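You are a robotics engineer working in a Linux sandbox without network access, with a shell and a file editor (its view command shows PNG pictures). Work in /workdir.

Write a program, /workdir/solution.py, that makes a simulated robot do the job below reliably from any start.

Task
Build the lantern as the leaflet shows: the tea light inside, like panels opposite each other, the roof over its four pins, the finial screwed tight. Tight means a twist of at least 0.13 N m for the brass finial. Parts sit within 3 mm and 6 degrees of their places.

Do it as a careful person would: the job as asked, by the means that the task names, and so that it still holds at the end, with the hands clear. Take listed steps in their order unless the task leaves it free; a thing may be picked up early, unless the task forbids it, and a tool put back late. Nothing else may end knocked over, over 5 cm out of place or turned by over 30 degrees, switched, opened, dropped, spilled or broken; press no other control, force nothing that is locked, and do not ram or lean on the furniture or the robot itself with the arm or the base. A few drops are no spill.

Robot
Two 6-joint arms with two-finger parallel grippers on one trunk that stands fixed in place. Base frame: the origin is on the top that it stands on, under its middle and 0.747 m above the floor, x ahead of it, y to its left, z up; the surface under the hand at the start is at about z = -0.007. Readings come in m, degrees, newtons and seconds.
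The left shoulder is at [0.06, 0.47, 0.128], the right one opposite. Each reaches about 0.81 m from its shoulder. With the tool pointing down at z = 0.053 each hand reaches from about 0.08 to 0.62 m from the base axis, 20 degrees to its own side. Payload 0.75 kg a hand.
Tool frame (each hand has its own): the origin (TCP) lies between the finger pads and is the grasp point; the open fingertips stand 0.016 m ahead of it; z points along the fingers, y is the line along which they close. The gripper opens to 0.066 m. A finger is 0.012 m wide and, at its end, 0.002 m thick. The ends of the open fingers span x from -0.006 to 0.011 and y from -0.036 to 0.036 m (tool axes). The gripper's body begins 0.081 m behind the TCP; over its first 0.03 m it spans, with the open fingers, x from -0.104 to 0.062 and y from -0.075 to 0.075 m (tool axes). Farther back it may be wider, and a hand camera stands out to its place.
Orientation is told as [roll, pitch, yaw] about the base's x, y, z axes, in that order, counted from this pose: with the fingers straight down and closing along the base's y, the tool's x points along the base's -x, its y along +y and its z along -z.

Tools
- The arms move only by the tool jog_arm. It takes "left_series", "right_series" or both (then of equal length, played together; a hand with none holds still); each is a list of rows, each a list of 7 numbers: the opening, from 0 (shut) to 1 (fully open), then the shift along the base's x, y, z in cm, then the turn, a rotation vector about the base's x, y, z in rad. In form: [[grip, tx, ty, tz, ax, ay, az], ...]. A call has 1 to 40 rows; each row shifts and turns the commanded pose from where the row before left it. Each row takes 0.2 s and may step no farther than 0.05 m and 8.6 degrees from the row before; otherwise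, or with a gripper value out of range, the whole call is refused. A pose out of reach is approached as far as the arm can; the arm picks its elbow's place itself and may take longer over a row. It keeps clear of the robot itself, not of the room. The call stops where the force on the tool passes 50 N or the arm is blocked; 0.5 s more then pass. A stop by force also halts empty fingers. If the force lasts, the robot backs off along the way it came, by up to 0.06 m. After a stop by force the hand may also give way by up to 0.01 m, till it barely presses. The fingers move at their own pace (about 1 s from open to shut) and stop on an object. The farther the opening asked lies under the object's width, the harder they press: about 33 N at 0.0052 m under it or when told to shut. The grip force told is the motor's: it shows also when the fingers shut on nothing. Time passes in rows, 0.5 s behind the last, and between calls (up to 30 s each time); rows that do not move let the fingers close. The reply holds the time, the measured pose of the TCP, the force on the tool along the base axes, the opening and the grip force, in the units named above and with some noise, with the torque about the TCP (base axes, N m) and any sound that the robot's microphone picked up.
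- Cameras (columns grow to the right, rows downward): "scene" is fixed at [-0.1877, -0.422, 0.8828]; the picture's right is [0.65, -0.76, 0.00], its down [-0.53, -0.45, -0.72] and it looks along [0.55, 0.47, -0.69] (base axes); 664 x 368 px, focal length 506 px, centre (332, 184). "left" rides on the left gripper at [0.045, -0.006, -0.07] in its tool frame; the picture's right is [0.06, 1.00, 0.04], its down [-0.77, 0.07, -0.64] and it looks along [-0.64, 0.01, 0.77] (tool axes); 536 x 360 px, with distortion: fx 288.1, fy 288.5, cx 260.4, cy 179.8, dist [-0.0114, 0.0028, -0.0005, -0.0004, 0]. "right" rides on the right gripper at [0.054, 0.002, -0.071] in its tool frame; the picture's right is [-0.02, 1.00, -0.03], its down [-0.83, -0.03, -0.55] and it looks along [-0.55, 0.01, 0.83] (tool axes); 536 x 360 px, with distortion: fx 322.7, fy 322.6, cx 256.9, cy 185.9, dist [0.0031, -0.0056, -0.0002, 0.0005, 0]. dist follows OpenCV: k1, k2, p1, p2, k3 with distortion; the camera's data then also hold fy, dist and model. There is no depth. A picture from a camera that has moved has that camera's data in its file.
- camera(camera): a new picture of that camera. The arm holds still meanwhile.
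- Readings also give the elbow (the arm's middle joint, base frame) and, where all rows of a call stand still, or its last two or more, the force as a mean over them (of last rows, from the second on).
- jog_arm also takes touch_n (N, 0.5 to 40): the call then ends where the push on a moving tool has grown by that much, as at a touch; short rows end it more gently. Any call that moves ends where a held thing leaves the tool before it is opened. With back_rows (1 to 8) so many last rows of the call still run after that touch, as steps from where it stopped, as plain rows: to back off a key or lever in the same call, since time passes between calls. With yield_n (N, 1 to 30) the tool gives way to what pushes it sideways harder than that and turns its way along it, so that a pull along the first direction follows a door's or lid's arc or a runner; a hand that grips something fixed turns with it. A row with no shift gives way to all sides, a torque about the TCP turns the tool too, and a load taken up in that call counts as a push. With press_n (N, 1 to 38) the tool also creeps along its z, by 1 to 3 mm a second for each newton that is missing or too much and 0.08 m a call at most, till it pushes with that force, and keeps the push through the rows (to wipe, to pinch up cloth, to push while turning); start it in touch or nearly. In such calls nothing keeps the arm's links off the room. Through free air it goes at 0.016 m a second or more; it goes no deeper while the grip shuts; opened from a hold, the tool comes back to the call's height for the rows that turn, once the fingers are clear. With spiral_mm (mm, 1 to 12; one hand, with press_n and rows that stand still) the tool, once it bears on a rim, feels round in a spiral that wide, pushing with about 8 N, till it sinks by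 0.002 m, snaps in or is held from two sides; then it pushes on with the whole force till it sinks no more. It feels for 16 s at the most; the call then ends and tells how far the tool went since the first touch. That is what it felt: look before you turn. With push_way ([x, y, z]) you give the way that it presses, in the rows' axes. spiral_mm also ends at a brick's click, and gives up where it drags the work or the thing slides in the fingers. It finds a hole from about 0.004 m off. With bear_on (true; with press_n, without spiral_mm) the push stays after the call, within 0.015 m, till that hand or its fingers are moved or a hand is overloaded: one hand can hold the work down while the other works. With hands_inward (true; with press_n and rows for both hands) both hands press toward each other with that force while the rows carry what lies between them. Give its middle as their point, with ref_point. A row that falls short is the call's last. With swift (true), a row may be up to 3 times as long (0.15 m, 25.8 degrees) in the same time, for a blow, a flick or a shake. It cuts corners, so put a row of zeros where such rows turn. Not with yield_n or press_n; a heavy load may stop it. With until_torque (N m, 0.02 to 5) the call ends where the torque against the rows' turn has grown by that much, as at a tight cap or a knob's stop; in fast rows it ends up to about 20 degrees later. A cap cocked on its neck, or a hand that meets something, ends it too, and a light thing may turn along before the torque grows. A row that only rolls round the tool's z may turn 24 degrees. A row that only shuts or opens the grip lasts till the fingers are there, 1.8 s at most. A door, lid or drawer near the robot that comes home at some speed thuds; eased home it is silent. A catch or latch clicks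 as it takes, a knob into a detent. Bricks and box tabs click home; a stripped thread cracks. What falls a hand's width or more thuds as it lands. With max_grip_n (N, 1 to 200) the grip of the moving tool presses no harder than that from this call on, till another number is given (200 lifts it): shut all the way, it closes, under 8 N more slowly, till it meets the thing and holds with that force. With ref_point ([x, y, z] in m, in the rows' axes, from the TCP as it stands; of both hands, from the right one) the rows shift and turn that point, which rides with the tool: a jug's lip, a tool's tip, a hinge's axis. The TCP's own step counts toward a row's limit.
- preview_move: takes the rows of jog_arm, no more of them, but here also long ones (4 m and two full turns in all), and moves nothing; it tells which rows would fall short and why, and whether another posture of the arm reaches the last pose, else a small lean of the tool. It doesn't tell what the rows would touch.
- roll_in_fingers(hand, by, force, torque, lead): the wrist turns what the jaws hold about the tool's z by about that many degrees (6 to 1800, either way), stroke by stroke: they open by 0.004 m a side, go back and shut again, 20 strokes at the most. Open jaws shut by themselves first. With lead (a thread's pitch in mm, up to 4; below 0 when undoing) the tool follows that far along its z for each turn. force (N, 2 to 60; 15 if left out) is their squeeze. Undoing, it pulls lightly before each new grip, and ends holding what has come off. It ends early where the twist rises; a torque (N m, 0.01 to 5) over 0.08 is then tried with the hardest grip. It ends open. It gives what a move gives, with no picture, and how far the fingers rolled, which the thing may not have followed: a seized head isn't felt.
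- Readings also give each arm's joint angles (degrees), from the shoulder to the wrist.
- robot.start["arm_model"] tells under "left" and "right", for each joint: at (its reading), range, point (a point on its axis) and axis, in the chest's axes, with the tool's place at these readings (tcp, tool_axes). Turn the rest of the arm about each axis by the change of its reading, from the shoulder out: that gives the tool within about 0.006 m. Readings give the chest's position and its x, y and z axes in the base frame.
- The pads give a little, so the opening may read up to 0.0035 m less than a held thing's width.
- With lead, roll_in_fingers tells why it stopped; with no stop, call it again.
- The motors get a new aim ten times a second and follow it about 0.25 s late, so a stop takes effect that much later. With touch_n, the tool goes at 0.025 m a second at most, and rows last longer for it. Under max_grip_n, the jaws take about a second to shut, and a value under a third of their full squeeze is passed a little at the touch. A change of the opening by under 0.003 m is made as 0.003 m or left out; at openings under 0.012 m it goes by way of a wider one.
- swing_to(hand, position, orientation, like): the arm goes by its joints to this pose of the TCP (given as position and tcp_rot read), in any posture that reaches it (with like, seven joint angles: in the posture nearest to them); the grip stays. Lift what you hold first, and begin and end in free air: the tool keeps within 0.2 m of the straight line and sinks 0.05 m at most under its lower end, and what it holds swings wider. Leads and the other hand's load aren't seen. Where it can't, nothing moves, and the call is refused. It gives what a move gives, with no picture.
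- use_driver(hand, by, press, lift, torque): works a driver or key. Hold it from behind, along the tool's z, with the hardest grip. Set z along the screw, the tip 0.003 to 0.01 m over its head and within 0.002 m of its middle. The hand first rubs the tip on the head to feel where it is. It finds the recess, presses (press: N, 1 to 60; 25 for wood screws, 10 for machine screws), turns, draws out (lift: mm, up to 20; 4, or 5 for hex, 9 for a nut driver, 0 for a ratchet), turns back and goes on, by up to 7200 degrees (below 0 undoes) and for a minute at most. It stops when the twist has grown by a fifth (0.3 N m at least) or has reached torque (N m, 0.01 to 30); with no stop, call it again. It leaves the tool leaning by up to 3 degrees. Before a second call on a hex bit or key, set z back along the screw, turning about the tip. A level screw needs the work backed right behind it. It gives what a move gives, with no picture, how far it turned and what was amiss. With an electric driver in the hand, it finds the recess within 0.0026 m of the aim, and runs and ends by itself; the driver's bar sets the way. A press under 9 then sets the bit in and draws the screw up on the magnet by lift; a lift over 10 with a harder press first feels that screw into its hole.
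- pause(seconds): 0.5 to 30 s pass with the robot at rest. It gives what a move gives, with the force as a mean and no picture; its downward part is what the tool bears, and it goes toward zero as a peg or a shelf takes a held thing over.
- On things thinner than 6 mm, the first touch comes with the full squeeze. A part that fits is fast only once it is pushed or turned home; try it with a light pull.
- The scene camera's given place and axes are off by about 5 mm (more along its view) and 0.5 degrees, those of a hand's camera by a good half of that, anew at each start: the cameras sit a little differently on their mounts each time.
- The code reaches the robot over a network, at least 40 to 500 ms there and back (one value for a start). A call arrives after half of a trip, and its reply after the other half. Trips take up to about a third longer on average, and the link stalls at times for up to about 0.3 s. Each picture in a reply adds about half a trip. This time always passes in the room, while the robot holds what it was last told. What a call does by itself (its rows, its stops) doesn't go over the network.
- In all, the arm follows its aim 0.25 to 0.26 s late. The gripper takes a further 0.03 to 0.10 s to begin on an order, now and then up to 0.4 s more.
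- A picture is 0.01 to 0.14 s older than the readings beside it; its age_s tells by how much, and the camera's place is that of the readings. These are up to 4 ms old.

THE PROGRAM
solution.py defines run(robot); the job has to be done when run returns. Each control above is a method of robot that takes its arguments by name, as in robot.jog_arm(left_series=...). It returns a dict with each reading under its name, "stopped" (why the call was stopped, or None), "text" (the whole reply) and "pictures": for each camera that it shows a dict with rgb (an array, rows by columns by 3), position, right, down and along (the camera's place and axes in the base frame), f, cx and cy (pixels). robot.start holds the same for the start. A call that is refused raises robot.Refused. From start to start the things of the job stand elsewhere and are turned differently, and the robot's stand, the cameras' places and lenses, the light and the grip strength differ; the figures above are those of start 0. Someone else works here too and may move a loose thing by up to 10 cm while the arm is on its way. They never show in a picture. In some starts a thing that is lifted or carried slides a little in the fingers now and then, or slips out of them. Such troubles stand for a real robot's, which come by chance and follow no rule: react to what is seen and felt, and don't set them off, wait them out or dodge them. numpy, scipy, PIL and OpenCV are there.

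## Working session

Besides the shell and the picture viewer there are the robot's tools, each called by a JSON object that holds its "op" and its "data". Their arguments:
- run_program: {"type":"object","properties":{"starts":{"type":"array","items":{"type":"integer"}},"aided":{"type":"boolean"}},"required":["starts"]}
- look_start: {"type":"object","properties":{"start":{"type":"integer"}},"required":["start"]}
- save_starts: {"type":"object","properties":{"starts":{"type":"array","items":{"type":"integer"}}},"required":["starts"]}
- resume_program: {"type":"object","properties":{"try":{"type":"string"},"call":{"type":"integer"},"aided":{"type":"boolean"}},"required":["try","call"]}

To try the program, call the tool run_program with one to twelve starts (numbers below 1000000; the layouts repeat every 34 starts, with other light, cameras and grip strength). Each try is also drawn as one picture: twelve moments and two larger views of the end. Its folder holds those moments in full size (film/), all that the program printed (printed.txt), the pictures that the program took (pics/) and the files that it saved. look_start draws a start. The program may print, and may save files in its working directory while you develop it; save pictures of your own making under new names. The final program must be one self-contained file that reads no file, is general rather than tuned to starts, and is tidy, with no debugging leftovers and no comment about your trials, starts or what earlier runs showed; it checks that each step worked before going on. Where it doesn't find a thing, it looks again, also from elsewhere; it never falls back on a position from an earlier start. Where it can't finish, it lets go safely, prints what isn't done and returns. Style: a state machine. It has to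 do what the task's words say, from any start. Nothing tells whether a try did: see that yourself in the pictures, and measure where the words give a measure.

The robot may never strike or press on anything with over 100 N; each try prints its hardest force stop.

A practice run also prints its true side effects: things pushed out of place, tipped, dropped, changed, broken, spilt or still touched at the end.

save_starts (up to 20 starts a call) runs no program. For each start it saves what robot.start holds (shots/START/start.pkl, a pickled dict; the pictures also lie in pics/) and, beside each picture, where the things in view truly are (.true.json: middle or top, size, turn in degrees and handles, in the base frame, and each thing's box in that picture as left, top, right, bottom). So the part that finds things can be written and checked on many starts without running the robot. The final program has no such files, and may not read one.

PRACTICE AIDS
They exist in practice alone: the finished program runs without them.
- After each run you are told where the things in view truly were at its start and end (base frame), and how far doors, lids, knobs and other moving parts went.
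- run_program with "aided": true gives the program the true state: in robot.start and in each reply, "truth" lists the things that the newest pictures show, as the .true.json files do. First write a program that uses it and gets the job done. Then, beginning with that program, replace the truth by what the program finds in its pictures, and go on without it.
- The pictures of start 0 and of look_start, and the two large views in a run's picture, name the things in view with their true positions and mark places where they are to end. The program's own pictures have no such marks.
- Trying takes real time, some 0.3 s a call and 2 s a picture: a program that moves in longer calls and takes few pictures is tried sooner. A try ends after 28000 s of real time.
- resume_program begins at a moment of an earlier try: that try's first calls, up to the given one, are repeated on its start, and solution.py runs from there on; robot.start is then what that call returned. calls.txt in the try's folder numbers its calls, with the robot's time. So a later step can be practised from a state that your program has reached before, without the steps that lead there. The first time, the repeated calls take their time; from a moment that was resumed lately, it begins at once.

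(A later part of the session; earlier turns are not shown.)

```bash
cd /workdir && cat src/e_arm.py src/h_plan.py
```

```text
# -------------------------------------------------------------------- arms

FULL_GAP = 0.066
FRICTION = np.radians([0.13, 1.0, 0.42, 0.1, 0.14, 0.11])
ERROR_SPREAD = np.r_[np.radians([0.7, 0.7, 1.2, 2.5, 1.6, 3.0]), np.radians([0.04, 0.2, 0.25, 0.2]),
                     np.radians([0.1, 0.1]), [0.0005, 0.0004, 0.0007], np.radians([0.15, 0.15, 0.15]),
                     [0.002, 0.0015, 0.001]]


class Trouble(Exception):
    """A step did not work; the state machine decides what comes next."""


class Arm:
    """One arm: where it truly is, and moves that make up for friction and sag."""

    def __init__(self, robot, side):
        self.robot, self.side = robot, side
        self.sign = 1 if side == "left" else -1
        self.model = Kinematics(robot.start, side)
        self.errors = np.zeros(len(ERROR_SPREAD))
        self.load = self.hold = None
        self.claims = []
        self.read(robot.start)
        self.command = read_pose(robot.start, side)
        self.sag = np.radians([0, 0.5, 0, 0, 0, 0])
        self.aim, self.lead = self.q, np.zeros(6)
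        self.grip = 1.0
        self.first_picture = Picture(robot.start["pictures"][side])
        self.told_mount = inverse(self.model.forward(self.q)) @ self.first_picture.told
        self.mount = self.told_mount
        self.home = self.model.solve(pose((0.27, 0.42 * self.sign, 0.27), hand_axes(-15 * self.sign, 10)))

    def read(self, reply):
        self.q = self.model.polish(read_joints(reply, self.side), read_pose(reply, self.side))
        self.gap = reply[self.side + "_finger_gap"]
        self.force = np.array(reply[self.side + "_wrist_force"])
        self.torque = np.array(reply[self.side + "_wrist_torque"])
        self.stopped = reply["stopped"]
        if self.load:
            self.load.place = self.tool @ self.hold

    def bends(self, q, errors):
        return errors[:6] + np.r_[0, errors[6:10], 0] * self.model.weight_torques(q)

    def stand(self, errors):
        foot = self.model.points[0]
        return pose(foot + errors[18:21], turn([*errors[10:12], 0])) @ pose(-foot)

    def tool_at(self, q, errors=None):
        errors = self.errors if errors is None else errors
        return self.stand(errors) @ self.model.forward(q + self.bends(q, errors)) @ twist(errors[12:18])

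    @property
    def tool(self):
        return self.tool_at(self.q)

    def joints_for(self, tool, slack=0.012, margin=4.0):
        """The readings at which the tool truly has this pose; None if it is out of easy reach."""
        plain = inverse(self.stand(self.errors)) @ tool @ inverse(twist(self.errors[12:18]))
        q = self.model.solve(plain) if self.model.slack(plain) > slack else None
        if q is None or q[4] < 0.2:
            return None
        q = q - self.bends(q - self.errors[:6], self.errors)
        return q if self.model.margin(q) > margin else None

    def reach(self, tool):
        q = self.joints_for(tool, 0.003, 0.5)
        if q is None:
            raise Trouble(f"out of the {self.side} arm's reach")
        return q

    def look(self):
        """A picture from this hand's camera, with the camera's true place."""
        for _ in range(3):
            picture = Picture(self.robot.camera(camera=self.side)["pictures"][self.side])
            shift, vector = gap_between(self.model.forward(self.q) @ self.told_mount, picture.told)
            if norm(shift) + 0.1 * norm(vector) < 0.0014:
                break
            self.rest(3)
        picture.q = self.q = self.model.polish(self.q, picture.told @ inverse(self.told_mount))
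        picture.place = self.tool @ self.mount
        picture.arm = self
        mask_fingers(picture, self.mount, self.gap)
        return picture

    def imagine(self, q):
        """A blank picture with the place and the blind spots that it would have in a posture."""
        picture = copy.copy(self.first_picture)
        picture.free, picture.place = np.ones_like(picture.free), self.tool_at(q) @ self.mount
        mask_fingers(picture, self.mount, self.gap)
        return picture

    def rows_for(self, shift, vector=(0, 0, 0)):
        """Rows that shift and turn the commanded pose; keeps count of how far each aim leads its joint."""
        count = int(max(norm(shift) / 0.048, norm(vector) / 0.145)) + 1
        shift, vector = np.round(np.divide(shift, count), 5), np.round(np.divide(vector, count), 4)
        self.command = stepped(self.command, shift * count, vector * count)
        aim = self.model.solve(self.command)
        if aim is not None:
            self.aim, self.lead = aim, (self.lead + aim - self.aim).clip(-FRICTION, FRICTION)
        return [[self.grip, *(shift * 100).tolist(), *vector.tolist()]] * count

    def rows_to(self, aim):
        return self.rows_for(*gap_between(self.command, self.model.forward(aim)))

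    def still(self, count):
        return [[self.grip, 0, 0, 0, 0, 0, 0]] * count

    def send(self, rows, **options):
        for first in range(0, len(rows), 40):
            self.read(self.robot.jog_arm(**{self.side + "_series": rows[first:first + 40]}, **options))
            if self.stopped:
                self.command, self.aim = self.model.forward(self.q), self.q
                raise Trouble(f"the {self.side} arm was stopped: {self.stopped}")

    def rest(self, count=1, **options):
        self.send(self.still(count), **options)

    def follow(self, path, free=True):
        """Go through a list of joint angles, one row each, aiming past each joint's friction."""
        rows, before = [], self.q
        for q in path:
            moving = np.abs(q - before) > np.where(np.sign(q - before) * self.lead > 0.8 * FRICTION, 0, 0.002)
            lead = np.where(moving, np.sign(q - before) * FRICTION, self.lead)
            if np.abs(lead - self.lead).max() > 0.006 and not (free and rows):
                rows += self.rows_to(before - self.sag + 0.1 * self.lead + 0.9 * lead)
            before = np.where(moving, q, before)
            rows += self.rows_to(before - self.sag + lead)
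        self.send(rows + self.still(1))
        if free:
            self.learn_sag()

    def learn_sag(self, share=1.0):
        self.sag = self.sag + share * (self.q - self.aim + self.lead - self.sag)

    def through(self, postures, step):
        """Joint angles along straight lines between postures, the tool going about a step at a time."""
        path = []
        for a, b in zip(postures, postures[1:]):
            tools = [self.model.forward(q) for q in np.linspace(a, b, 4)]
            pieces = [gap_between(*pair) for pair in zip(tools, tools[1:])]
            length = 3 * max(max(norm(shift), 0.32 * norm(vector)) for shift, vector in pieces)
            path += list(np.linspace(a, b, int(max(length, 0.2 * np.abs(b - a).max()) / step) + 2)[1:])
        return path

    def line_to(self, goal, step=0.02):
        """Joint angles along the straight way to a pose."""
        start = self.tool
        shift, vector = gap_between(start, goal)
        count = int(max(norm(shift) / step, norm(vector) / (5 * step))) + 1
        return [self.reach(stepped(start, shift * k / count, vector * k / count)) for k in range(1, count + 1)]

    def move(self, goal, step=0.02, free=True):
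        """Go straight to a pose; in free air, what is missed is put down to sag."""
        self.follow(self.line_to(goal, step), free)

    def foresee(self, shifts):
        """Where friction will let the tool come to rest after these shifts of the command."""
        command, aim, lead = self.command, self.aim, self.lead
        for shift in shifts:
            command = shifted(command, shift)
            before, aim = aim, self.model.solve(command)
            if aim is None:
                raise Trouble(f"out of the {self.side} arm's reach")
            lead = (lead + aim - before).clip(-FRICTION, FRICTION)
        return self.tool_at(aim - lead + self.sag)

    def steer(self, point, goal):
        """Bring a point that rides with the tool to a goal by shifts alone, which are finer than turns."""
        start, shifts = carry(self.foresee([]), point), []
        for stop in np.linspace(start, goal, int(norm(goal - start) / 0.005) + 2)[1:]:
            shifts.append(np.zeros(3))
            for _ in range(25):
                miss = stop - carry(self.foresee(shifts), point)
                if norm(miss) < 0.00003:
                    break
                shifts[-1] = shifts[-1] + 0.7 * miss
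        self.send([row for shift in shifts for row in self.rows_for(shift)] + self.still(1))

    def settle(self, point, goal, within):
        """Steer through free air till the goal is met; the height counts less."""
        for _ in range(4):
            if norm((carry(self.tool, point) - goal) * [1, 1, 0.5]) < within:
                break
            self.steer(point, goal)
            self.learn_sag(0.7)

    def square_up(self, goal, degrees):
        """Come down to a pose from a little above it, again and again till its axes are met."""
        for attempt in range(4):
            if attempt or self.tool[2, 3] < goal[2, 3] + 0.005:
                self.move(shifted(goal, 0.009 * Z), 0.01)
            self.move(goal, 0.005)
            if np.degrees(norm(gap_between(self.tool, goal)[1] * [0.4, 0.4, 1])) < degrees:
                break

    def lower(self, point, goal, within, push):
        """Go down to a goal, aiming lower by up to push while it is not met; tells whether it was."""
        for extra in np.arange(0, push + 1e-6, 0.0015):
            self.steer(point, goal - extra * Z)
            if carry(self.tool, point)[2] < goal[2] + within:
                return True
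        return False

    def set_gap(self, gap, force=200):
        self.grip = float(np.clip(gap / FULL_GAP, 0, 1))
        self.rest(2, max_grip_n=force)


class Calibration:
    """Both arms' joint errors, the parts' scale and the frame's place, from pictures of the frame."""

    def __init__(self, arms, frame):
        self.arms = arms
        self.first = frame
        self.spread = np.r_[0.03, 0.03, 0.008, 0.2, 0.03, ERROR_SPREAD, ERROR_SPREAD]
        self.values = np.zeros(len(self.spread))
        self.views = []

    def frame(self, values=None):
        values = self.values if values is None else values
        return self.first @ twist(np.r_[values[:3], 0, 0, values[3]])

    def columns(self, arm):
        return 5 + len(ERROR_SPREAD) * self.arms.index(arm) + np.arange(len(ERROR_SPREAD))

    def add(self, view):
        slop = np.diag(np.r_[[0.0002] * 3, [0.0007] * 3] ** 2)
        weight = np.linalg.inv(np.linalg.inv(view.information + 1e-3 * np.eye(6)) + slop)
        self.views.append((view.picture.arm, view.picture.q, view.seen, np.linalg.cholesky(weight).T))

    def expected(self, arm, q, values=None):
        """Where a frame of the drawn size would have to stand before the camera to look like the real one."""
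        values = self.values if values is None else values
        seen = inverse(arm.tool_at(q, values[self.columns(arm)]) @ arm.mount) @ self.frame(values)
        seen[:3, 3] /= 1 + values[4]
        return seen

    def residual(self, view, values):
        arm, q, place, root = view
        return root @ twist_of(inverse(place) @ self.expected(arm, q, values))

    def solve(self, rounds=2):
        for _ in range(rounds):
            matrix, pull = np.diag(self.spread ** -2.0), -self.values / self.spread ** 2
            for view in self.views:
                columns = np.r_[np.arange(5), self.columns(view[0])]
                residual = self.residual(view, self.values)
                nudged = self.values + 1e-4 * np.eye(len(self.values))[columns]
                jacobian = np.array([self.residual(view, v) - residual for v in nudged]).T / 1e-4
                weight = 1 / max(1.0, norm(residual) / 4)
                matrix[np.ix_(columns, columns)] += weight * jacobian.T @ jacobian
                pull[columns] -= weight * jacobian.T @ residual
            self.values = self.values + np.linalg.solve(matrix, pull)
        for arm in self.arms:
            arm.errors = self.values[self.columns(arm)]
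        return float(np.median([norm(self.residual(view, self.values)) for view in self.views]))
# ---------------------------------------------------------------- planning

PAD = np.array([3.1, 0, 11.0]) * MM
LIFT = 0.036

# width and opening of the grip; spots where the pads go; leans of the hand; the part's symmetry;
# the heights over its seat at which it first meets the lantern and at which it is well clear. Lengths in mm.
Handling = namedtuple("Handling", "width opening spots leans symmetry mouth entry")
PANEL_HANDLING = Handling(3.8, 24, [(x, 0, PANEL_TOP - depth) for x in (-30, -14, 14, 30) for depth in (12, 18, 24)],
                          range(-80, 81, 10), 180, POST_TOP - FLOOR, PIN_TOP - FLOOR + 4)
HANDLING = {
    "tea light": Handling(2 * LIGHT_RADIUS, 50, [(0, 0, LIGHT_TOP - 4.5)], (-20, -8, -4, 0, 4, 8, 20), 15, 4.8, 14),
    "fir": PANEL_HANDLING,
    "star": PANEL_HANDLING,
    "roof": Handling(2 * BLOCK_HALF, 52, [(0, 0, BLOCK_FOOT + 11)], range(-50, 51, 10), 90, 8, 15),
    "finial": Handling(2 * FINIAL_RADIUS, 40, [(0, 0, 8.0)], range(-120, 121, 10), 15, 10, 16),
}

Station = namedtuple("Station", "cost place short")
Plan = namedtuple("Plan", "cost arm grasp source target short final")
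NO_STATION = Station(np.inf, None, 0.0)


def twins(kind, place):
    """The poses that a part's symmetry makes alike; of a round part that lies, one has its y level."""
    symmetry = HANDLING[kind].symmetry
    first = heading(place[2, :2]) if symmetry < 90 and abs(place[2, 2]) < 0.9 else 0.0
    return [place @ pose(axes=about(Z, first + spin)) for spin in range(0, 360, symmetry)]


def nearest_twin(kind, place, like):
    spin = np.degrees(angle_about(place[:3, 2], place[:3, 0], like[:3, 0]))
    symmetry = HANDLING[kind].symmetry
    return place @ pose(axes=about(Z, spin if symmetry < 90 else spin - wrap(spin, symmetry)))


class Planner:
    """Chooses the arm and the grasp with which a part can be both taken up and put down."""

    def __init__(self, bench, part):
        self.bench, self.part = bench, part
        self.handling = HANDLING[part.kind]
        self.grasps = [pose(np.multiply(spot, MM * bench.scale), hand_axes(0, lean)) @ pose(-PAD)
                       for spot, lean in itertools.product(self.handling.spots, self.handling.leans)]
        self.lowest = min(carry(grasp, PAD)[2] for grasp in self.grasps)

    def effort(self, room, tool, rise):
        """The cost of working at a tool pose and of the way straight up from it."""
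        arm, tools = room.arm, [shifted(tool, share * rise * Z) for share in (1, 0, 0.5)]
        postures = []
        for each in tools:
            postures.append(arm.joints_for(each))
            if postures[-1] is None:
                return np.inf
        free = min(room.clearance(q, self.handling.opening * MM) for q in postures)
        if free < 0.0025:
            return np.inf
        lean = np.degrees(np.arccos(np.clip(-tool[2, 2], -1, 1)))
        return ((lean / 45) ** 2 + 15 * tool[2, 1] ** 2 + 4 * np.exp(-free / 0.004)
                + 6 * np.exp(-arm.model.slack(tools[0]) / 0.02) + 6 * np.exp(-postures[0][4] / 0.2)
                + 2 * np.exp(-arm.model.margin(postures[1]) / 8) + 0.03 * postures[1][5] ** 2)

    def stations(self, arm, place, rise, shorts=(0.0,), wanted=None):
        """For each grasp, the best way to hold the part at a place, or as little short of it as can be."""
        things = self.bench.fixtures + self.bench.besides(self.part)
        result = [NO_STATION] * len(self.grasps)
        for short in shorts:
            room = Room(arm, None, things + [Thing(None, self.part.shape, shifted(place, short * Z))])
            open_ones = [k for k, found in enumerate(result) if found is NO_STATION and (not wanted or wanted[k].place is not None)]
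            for twin, k in itertools.product(twins(self.part.kind, place), open_ones):
                tool = shifted(twin, short * Z) @ self.grasps[k]
                if tool[2, 2] < 0 and abs(tool[2, 1]) < 0.52:
                    aside, _, high = carry(self.grasps[k], PAD) - self.lowest * Z
                    cost = self.effort(room, tool, rise - short) + short / 0.012 + (aside / 0.03) ** 2 + high / 0.008
                    if cost < result[k].cost:
                        result[k] = Station(cost, twin, short)
        return result

    def best(self, sources, targets, final):
        plans = [Plan(a.cost + b.cost, arm, grasp, a.place, b.place, b.short, final)
                 for arm in sources for grasp, a, b in zip(self.grasps, sources[arm], targets[arm])]
        return min(plans, key=lambda plan: plan.cost)

    def stopovers(self):
        """Free places on the mat where the part can be put down and taken anew."""
        bench = self.bench
        if self.part.kind == "tea light":
            rests = [np.eye(4)]
        elif self.part.kind == "finial":
            rests = [pose(axes=about(Z, spin)) @ STANCES["finial"][0][0] for spin in (90, -90, 130, -130)]
        else:
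            return []
        room = Room(bench.left, None, bench.besides(self.part))
        spots = [carry(bench.board, (x, y, 0)) for x, y in ((-0.1, 0.05), (-0.1, -0.03), (-0.09, -0.12), (0, -0.2), (0, -0.28))]
        spots = [spot for spot in spots if room.around(np.array([[*spot + 0.01 * Z, 0]])) > 0.025]
        return [pose(spot, bench.board[:3, :3]) @ rest for spot in spots for rest in rests]

    def plan(self, seat):
        arms, kind = self.bench.arms, self.part.kind
        entry = self.handling.entry * MM * self.bench.scale + 0.01
        shorts = {"tea light": [0.0], "roof": [0.0], "finial": [0.006]}.get(kind, np.arange(0, 0.06, 0.006))
        sources = {arm: self.stations(arm, self.part.place, LIFT + 0.01) for arm in arms}
        seats = {arm: self.stations(arm, seat, entry, shorts) for arm in arms}
        best = self.best(sources, seats, True)
        if best.cost > 9:
            for place in self.stopovers():
                stops = {arm: self.stations(arm, place, LIFT + 0.01) for arm in arms}
                first = self.best(sources, stops, False)
                cost = 0.5 * first.cost + self.best(stops, seats, True).cost + 1
                if cost < best.cost:
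                    best = first._replace(cost=cost)
        if not np.isfinite(best.cost):
            raise Trouble(f"no grasp takes the {kind} to its place")
        return best


def seats_of(kind, scale):
    """Where the parts of a kind belong, in the frame's axes."""
    if kind in ("fir", "star"):
        turns = (-90, 90) if kind == "fir" else (180, 0)
        return [pose(axes=about(Z, angle)) @ pose(np.array([0, SLOT, FLOOR]) * scale * MM) for angle in turns]
    height = {"tea light": FLOOR, "roof": POST_TOP, "finial": POST_TOP + BLOCK_TOP}[kind]
    return [pose(height * scale * MM * Z)]
```

```bash
cd /workdir && cat src/a_base.py src/c_parts.py src/f_world.py
```

```text
import copy
import itertools
from collections import Counter, namedtuple

import cv2
import numpy as np
from scipy.ndimage import maximum_filter
from scipy.spatial.distance import cdist
from scipy.spatial.transform import Rotation

MM = 0.001
X, Y, Z = np.eye(3)
DOWN = np.diag([-1.0, 1.0, -1.0])


# ---------------------------------------------------------------- geometry

def turn(vector):
    """Rotation matrix of a rotation vector in radians."""
    return cv2.Rodrigues(np.asarray(vector, float).reshape(3, 1))[0]


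def turn_of(matrix):
    """Rotation vector of a rotation matrix."""
    return cv2.Rodrigues(np.array(matrix[:3, :3]))[0].ravel()


def about(axis, degrees):
    return turn(np.asarray(axis, float) * np.radians(degrees))


def pose(position=(0, 0, 0), axes=None):
    result = np.eye(4)
    result[:3, 3] = position
    if axes is not None:
        result[:3, :3] = axes
    return result


def inverse(p):
    return pose(-p[:3, :3].T @ p[:3, 3], p[:3, :3].T)


def carry(p, points):
    """Points taken from a pose's own axes into its parent's."""
    return np.asarray(points, float) @ p[:3, :3].T + p[:3, 3]


def shifted(p, shift):
    return pose(p[:3, 3] + shift, p[:3, :3])


def gap_between(a, b):
    """Shift and rotation vector, in the parent's axes, that lead from pose a to pose b."""
    return b[:3, 3] - a[:3, 3], turn_of(b[:3, :3] @ a[:3, :3].T)


def stepped(p, shift, vector):
    return pose(p[:3, 3] + shift, turn(vector) @ p[:3, :3])


def unit(v):
    return np.asarray(v, float) / np.linalg.norm(v, axis=-1, keepdims=True)


def norm(v):
    return float(np.linalg.norm(v))


def wrap(degrees, period=360.0):
    return (degrees + period / 2) % period - period / 2


def heading(v):
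    return float(np.degrees(np.arctan2(v[1], v[0])))


def angle_about(axis, a, b):
    """Radians about an axis that take the direction a to b."""
    return np.arctan2(np.linalg.det([axis, a, b]), a @ b - (a @ axis) * (b @ axis))


def hand_axes(yaw, lean=0.0):
    """Tool axes with the camera facing along yaw and the fingers leaning that way by lean."""
    return about(Z, yaw) @ about(Y, -lean) @ DOWN


# -------------------------------------------------------------- kinematics

class Kinematics:
    """The six joints of one arm, in radians."""

    USED = [0, 1, 3, 4, 5, 6]

    def __init__(self, start, side):
        model = start["arm_model"][side]
        chest = pose(start["chest position"], np.array(start["chest axes"]).T)
        self.zero = np.radians(model["at"])[self.USED]
        self.limits = np.radians(model["range"])[self.USED]
        self.points = carry(chest, np.array(model["point"])[self.USED])
        self.axes = unit(np.array(model["axis"])[self.USED] @ chest[:3, :3].T)
        axes = Rotation.from_matrix(np.array(model["tool_axes"]).T).as_matrix()
        self.tool = chest @ pose(model["tcp"], axes)
        self.shoulder = self.points[1]
        self.wrist = carry(inverse(self.tool), self.points[4])
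        self.upper = norm(self.points[2] - self.points[1])
        self.fore = norm(self.points[4] - self.points[2])

    def chain(self, q):
        """The tool's pose, and every joint's point and axis."""
        total, points, axes = np.eye(4), [], []
        for point, axis, angle in zip(self.points, self.axes, q - self.zero):
            points.append(carry(total, point))
            axes.append(total[:3, :3] @ axis)
            spin = turn(axis * angle)
            total = total @ pose(point - spin @ point, spin)
        return total @ self.tool, np.array(points), np.array(axes)

    def forward(self, q):
        return self.chain(q)[0]

    def jacobian(self, q):
        tool, points, axes = self.chain(q)
        return tool, np.vstack([np.cross(axes, tool[:3, 3] - points).T, axes.T])

    def slack(self, tool):
        """How much farther from the shoulder the wrist could be at this pose."""
        return self.upper + self.fore - norm(carry(tool, self.wrist) - self.shoulder)

    def solve(self, tool):
        """Joint angles for a pose, with the elbow up and the wrist bent as at the start; or None."""
        reach = carry(tool, self.wrist) - self.shoulder
        if not 0.1 < norm(reach) < self.upper + self.fore:
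            return None
        axes = self.axes
        upper, fore = self.points[2] - self.shoulder, self.points[4] - self.points[2]
        change = np.zeros(6)
        change[0] = angle_about(axes[0], upper + fore, reach)
        bend = np.arccos((reach @ reach - self.upper ** 2 - self.fore ** 2) / (2 * self.upper * self.fore))
        change[2] = bend - angle_about(axes[2], upper, fore)
        waist = turn(axes[0] * change[0])
        change[1] = angle_about(axes[1], upper + turn(axes[2] * change[2]) @ fore, waist.T @ reach)
        rest = (waist @ turn(axes[1] * (change[1] + change[2]))).T @ tool[:3, :3] @ self.tool[:3, :3].T
        bent = angle_about(axes[4], axes[3], axes[5])
        change[4] = np.sign(bent) * np.arccos(np.clip(axes[3] @ rest @ axes[5], -1, 1)) - bent
        pitch = turn(axes[4] * change[4])
        change[3] = angle_about(axes[3], pitch @ axes[5], rest @ axes[5])
        change[5] = angle_about(axes[5], axes[4], (turn(axes[3] * change[3]) @ pitch).T @ rest @ axes[4])
        return wrap(self.zero + change, 2 * np.pi)

    def polish(self, q, tool):
        """Roughly known joint angles, made to agree with a pose."""
        now, jacobian = self.jacobian(q)
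        weight = np.r_[[0.0001] * 3, [0.001] * 3] ** -2.0
        miss = np.concatenate(gap_between(now, tool))
        return q + np.linalg.solve(jacobian.T * weight @ jacobian + 1e6 * np.eye(6), jacobian.T @ (weight * miss))

    def weight_torques(self, q):
        tool, points, axes = self.chain(q)
        masses = ((0.8, 0.3 * points[1] + 0.7 * points[2], 2), (0.75, (points[2] + points[4]) / 2, 3),
                  (1.0, carry(tool, [-0.005, 0, -0.11]), 6))
        levers = sum(mass * (centre - points) * (np.arange(6) < count)[:, None] for mass, centre, count in masses)
        return 9.81 * (axes[:, 1] * levers[:, 0] - axes[:, 0] * levers[:, 1])

    def margin(self, q):
        """Degrees to the nearest joint limit."""
        return float(np.degrees(min((q - self.limits[:, 0]).min(), (self.limits[:, 1] - q).min())))


def read_pose(reply, side):
    axes = Rotation.from_euler("xyz", reply[side + "_tcp_rot"], degrees=True).as_matrix() @ DOWN
    return pose(reply[side + "_position"], axes)


def read_joints(reply, side):
    return np.radians(reply[side + "_joint angles"])[Kinematics.USED]
# ------------------------------------------------------------------- parts
# Measures in mm, for a frame that is 116 mm wide; all parts are scaled with the frame.

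FLOOR, POST_TOP, PIN_TOP, PIN, SLOT = 14.5, 113.0, 122.8, 49.0, 47.07
PANEL_HALF, PANEL_TOP = 43.55, 97.3
LIGHT_RADIUS, LIGHT_TOP = 18.6, 16.6
ROOF_HALF, BLOCK_HALF, BLOCK_FOOT, BLOCK_TOP, STUD_TOP = 61.8, 17.4, 11.3, 31.9, 42.0
FINIAL_RADIUS = 13.4


def frame_shape():
    shape = Shape("wood", 3.0)
    outer, inner, near, far, deep = 54.38, 39.7, 45.02, 49.12, 44.38
    shape.prism(square(58), -1.5, FLOOR)
    shape.solid(square(58), -1.5, FLOOR)
    shape.prism(circle(25.47, 40), FLOOR, 19.3, foot=False)
    shape.prism(circle(19.88, 40)[::-1], FLOOR, 19.3, foot=False)
    post = [(outer, inner), (outer, outer), (inner, outer), (inner, far), (deep, far), (deep, deep), (far, deep), (far, inner)]
    for outline in quarters(post) + quarters(box(inner, near, inner, near)):
        shape.prism(outline, FLOOR, POST_TOP)
    for outline in quarters(box(inner, outer, inner, outer)):
        shape.solid(outline, FLOOR, POST_TOP)
    for centre in quarters((PIN, PIN)):
        shape.lathe([(3.14, POST_TOP), (2.9, POST_TOP + 4), (1.6, PIN_TOP)], centre, 8, creases=(0, 2))
        shape.solid(circle(2.2, 8, centre), POST_TOP, PIN_TOP - 1)
    for outline in quarters([(69.8, 38.2), (69.8, 69.8), (38.2, 69.8), (38.2, 57), (57, 57), (57, 38.2)]):
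        shape.prism(outline, -1.5, 7.6)
    for outline in quarters(box(38.2, 69.8, 38.2, 69.8)):
        shape.solid(outline, -1.5, 7.6)
    return shape


def panel_shape(stuff, half_cut):
    """An upright panel, x along its width; half_cut is one side of its cut-out, from the top down."""
    shape = Shape(stuff, dark_rim=True)
    outline = box(-PANEL_HALF, PANEL_HALF, 0, PANEL_TOP)
    shape.prism(outline, -1.87, 1.87)
    shape.prism(half_cut + [(-x, z) for x, z in half_cut[::-1] if x], -1.87, 1.87)
    shape.solid(outline, -1.87, 1.87)
    return shape.moved(pose(axes=about(X, 90)))


def roof_shape():
    shape = Shape("roof", 3.0, dark_rim=True)
    for half, low, high in ((ROOF_HALF, 0.5, 5.6), (38.2, 5.6, BLOCK_FOOT), (BLOCK_HALF, BLOCK_FOOT, BLOCK_TOP)):
        shape.prism(square(half), low, high)
        shape.solid(square(half), low, high)
    for centre in quarters((PIN, PIN)):
        shape.prism(circle(3.27, 12, centre)[::-1], 0.5, 5.6)
    shape.prism(circle(2.4, 12), BLOCK_TOP, STUD_TOP)
    shape.solid(circle(2.3), BLOCK_TOP, STUD_TOP)
    return shape


def light_shape():
    shape = Shape("light", 2.0)
    shape.prism(circle(LIGHT_RADIUS, 48), 0.5, LIGHT_TOP)
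    shape.lathe([(3.0, 18.1), (4.2, 22.3), (2.6, 31.4), (0.4, 35.4)], sides=12)
    shape.solid(circle(LIGHT_RADIUS), 0, LIGHT_TOP)
    shape.solid(circle(2.6), LIGHT_TOP, 33)
    return shape


def finial_shape():
    shape = Shape("brass", 1.5)
    shape.lathe([(FINIAL_RADIUS, 0.3), (FINIAL_RADIUS, 12.9), (10.6, 17.1), (5.0, 20.1), (7.15, 25.0),
                 (5.4, 30.1), (0.3, 34.7)], creases=[0])
    shape.prism(circle(3, 12)[::-1], 0, 8)
    for radius, low, high in ((FINIAL_RADIUS, 0, 12.9), (10.6, 12.9, 17.1), (5.0, 17.1, 30.1), (6.2, 22.6, 27.5)):
        shape.solid(circle(radius), low, high)
    return shape


FRAME = frame_shape()
SHAPES = {
    "tea light": light_shape(),
    "fir": panel_shape("fir", [(0, 83.5), (13.3, 61.2), (7.5, 61.2), (20.2, 44.3), (13, 44.3), (26.2, 26.7),
                               (3.8, 26.7), (3.8, 17.7)]),
    "star": panel_shape("star", [(0, 79.7), (7.5, 60.2), (27.3, 59.1), (12.2, 45.6), (17, 25.2), (0, 36.6)]),
    "roof": roof_shape(),
    "finial": finial_shape(),
}


def panel_stances(stuff):
    return [(np.eye(4), [(stuff, height) for height in (0.02, 0.07, 0.08, 0.087)], range(0, 180, 5))]


# The ways in which a part can rest: its pose on the ground, what shows at which height, the turns to try.
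STANCES = {
    "tea light": [(np.eye(4), [("white", 0.014), ("wood", 0.024)], [0])],
    "fir": panel_stances("fir"),
    "star": panel_stances("star"),
    "roof": [(np.eye(4), [("roof", 0.004), ("star", 0.009)], range(0, 90, 5))],
    "finial": [(pose((-0.012, 0, 0.013), about(Y, 90)), [("brass", 0.013)], range(0, 360, 15)),
               (pose((-0.012, 0, 0.017), about(Y, 114)), [("brass", 0.011)], range(0, 360, 15)),
               (np.eye(4), [("brass", 0.008), ("brass", 0.024)], [0])],
}
# ------------------------------------------------------------------- world

MAT, MAT_HEIGHT = np.array([143, 375]), 8.5


def ball_grid(xs, ys, zs, radius):
    return [(x, y, z, radius) for x, y, z in itertools.product(xs, ys, zs)]


def finger_balls():
    balls = ball_grid((-15, 0, 17), [16], [-47], 12) + ball_grid((-10, 10), [16], [-64], 12)
    for share in (0.02, 0.1, 0.2, 0.33, 0.5, 0.72, 1.0):
        radius = 1 + 8.5 * share
        xs = np.linspace(-1.8 - 19 * share + radius, 8 + 10 * share - radius, 3)
        balls += ball_grid(xs, [1 + 13.5 * share], [16.2 - 51 * share], radius)
    return np.array(balls) * MM


FINGER_BALLS = finger_balls()
HAND_BALLS = MM * np.array(ball_grid((-6, 6), np.linspace(-64, 64, 9), [-86], 13.5)
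                           + ball_grid((-23, 15), np.linspace(-70, 70, 9), [-96], 7)
                           + ball_grid((-92, -70), (-8, 8), [-114], 20)
                           + [(-48, 0, -124, 14), (54, 0, -83, 15), (32, 0, -86, 7),
                              (-10, 0, -120, 32), (-8, 0, -160, 38), (0, 0, -200, 40)])


def hand_balls(gap):
    """Centres and radii of balls that fill the hand, in the tool's axes."""
    finger = FINGER_BALLS + [0, gap / 2, 0, 0]
    return np.vstack([finger, finger * [1, -1, 1, 1], HAND_BALLS])


def carry_balls(place, balls):
    return np.c_[carry(place, balls[:, :3]), balls[:, 3]]


def link_balls(arm, q):
    points = arm.model.chain(q)[1]
    centres = np.vstack([np.linspace(points[1], points[2], 6), np.linspace(points[2], points[4], 7)[1:]])
    return np.c_[centres, np.full(len(centres), 0.045)]


def arm_balls(arm, q):
    return np.vstack([carry_balls(arm.tool_at(q), hand_balls(arm.gap)), link_balls(arm, q)])


class Thing:
    """Something on the table or in a hand."""

    def __init__(self, kind, shape, place):
        self.kind, self.shape, self.place = kind, shape, place
        self.built = False

    @property
    def middle(self):
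        corners = np.vstack(self.shape.corners)
        return carry(self.place, (corners.min(0) + corners.max(0)) / 2)


class Room:
    """What one arm has to keep clear of just now."""

    def __init__(self, arm, other, things):
        self.arm = arm
        solids = [carry_planes(thing.place, thing.shape.planes) for thing in things if thing is not arm.load]
        self.planes = np.concatenate(solids)
        self.balls = np.vstack([arm_balls(other, q) for q in [other.q, *other.claims]]) if other else np.zeros((0, 4))
        self.body = hand_balls(arm.gap)
        if arm.load:
            cloud = carry(arm.hold, arm.load.shape.cloud())
            self.body = np.vstack([self.body, np.c_[cloud, np.zeros(len(cloud))]])

    def around(self, balls):
        """The least free space round some balls; the other arm gets an extra berth."""
        apart = cdist(self.balls[:, :3], balls[:, :3]) - self.balls[:, 3:] - 0.015
        return float((np.minimum(distances(self.planes, balls[:, :3]).min(0), apart.min(0, initial=1.0)) - balls[:, 3]).min())

    def clearance(self, q, gap=None):
        body = self.body if gap is None else hand_balls(gap)
        return self.around(np.vstack([carry_balls(self.arm.tool_at(q), body), link_balls(self.arm, q)[3:]]))

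    def raised(self, q, height):
        """A posture with the same tool axes, higher up and as much nearer the shoulder as that takes."""
        tool = self.arm.tool_at(q)
        inward = unit((self.arm.model.shoulder - tool[:3, 3]) * [1, 1, 0])
        for pull in np.arange(0, 0.2, 0.02):
            found = self.arm.joints_for(shifted(tool, height * Z + pull * inward))
            if found is not None:
                return found
        return q

    def detours(self, start, goal):
        yield []
        for height in (0.05, 0.11):
            yield [self.raised((start + goal) / 2, height)]
            yield [self.raised(start, height), self.raised(goal, height)]
        for height in (0.04, 0.1):
            yield [self.raised(start, height), self.raised((start + goal) / 2, 0.16), self.raised(goal, height)]
            yield [self.raised(start, height), self.arm.home, self.raised(goal, height)]
        chance = np.random.default_rng(0)
        for _ in range(30):
            middle = self.raised((start + goal + self.arm.home) / 3 + chance.normal(0, 0.3, 6), 0.05)
            if self.arm.model.margin(middle) > 3 and middle[4] > 0.3 and middle[2] > 0.4:
                yield [self.raised(start, chance.uniform(0, 0.1)), middle, self.raised(goal, chance.uniform(0, 0.1))]

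    def route(self, goal, berth=0.03):
        """Postures that lead to a goal, with the full berth except near ends that have less; or None."""
        start = self.arm.q
        ends = np.array([self.clearance(start), self.clearance(goal)])
        best, chosen = -np.inf, None
        for vias in self.detours(start, goal):
            path = self.arm.through([start, *vias, goal], 0.015)
            spare = np.inf
            for k, q in enumerate(path):
                needed = min(berth, *(ends - 0.004 + 0.002 * np.array([k + 1, len(path) - 1 - k])))
                spare = min(spare, self.clearance(q) - needed)
                if spare < best:
                    break
            if spare > best:
                best, chosen = spare, [start, *vias, goal]
            if best >= 0:
                break
        return chosen if best > -0.4 * max(0.005, min(berth, *ends)) else None


def block(outline, low, high, place=np.eye(4)):
    shape = Shape(None)
    shape.solid(outline, low, high)
    return Thing("fixture", shape, place)


def trunk():
    return [block(circle(65), -50, 40), block(circle(40, centre=(-10, 0)), -50, 900)]


def unseen_table():
    """Everything that might stand on the table, as one block, and the leaflet behind it."""
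    return [block(box(120, 900, -1200, 1200), -50, 135), block(box(-400, 900, -1200, 1200), -50, 10),
            block(box(520, 900, -1200, 400), -50, 275)]


def furniture(board, scale):
    """The table, the mat with its stands, the leaflet and the neighbouring job, placed from the frame."""
    upright = board @ pose(axes=about(X, 90))
    stands = [block((box(-10, 10, -52, 52) + middle) * scale, 0, 11, board)
              for middle in itertools.product((-53, 72), (168, 302))]
    return stands + [block(box(-900, 900, -1500, 1500), -60, -MAT_HEIGHT, board),
                     block(square(1) * MAT * scale, -MAT_HEIGHT, 0, board),
                     block([(152, -9), (400, -9), (400, 270), (262, 270)], -330, 285, upright),
                     block([(110, -9), (400, -9), (400, 270), (220, 270)], 500, 1200, upright),
                     block(box(-30, 200, -1200, -415), -9, 100, board),
                     block(box(-170, 200, -1200, -415), -9, 40, board),
                     block(box(400, 900, -1500, 1500), -9, 1500, board)]
```

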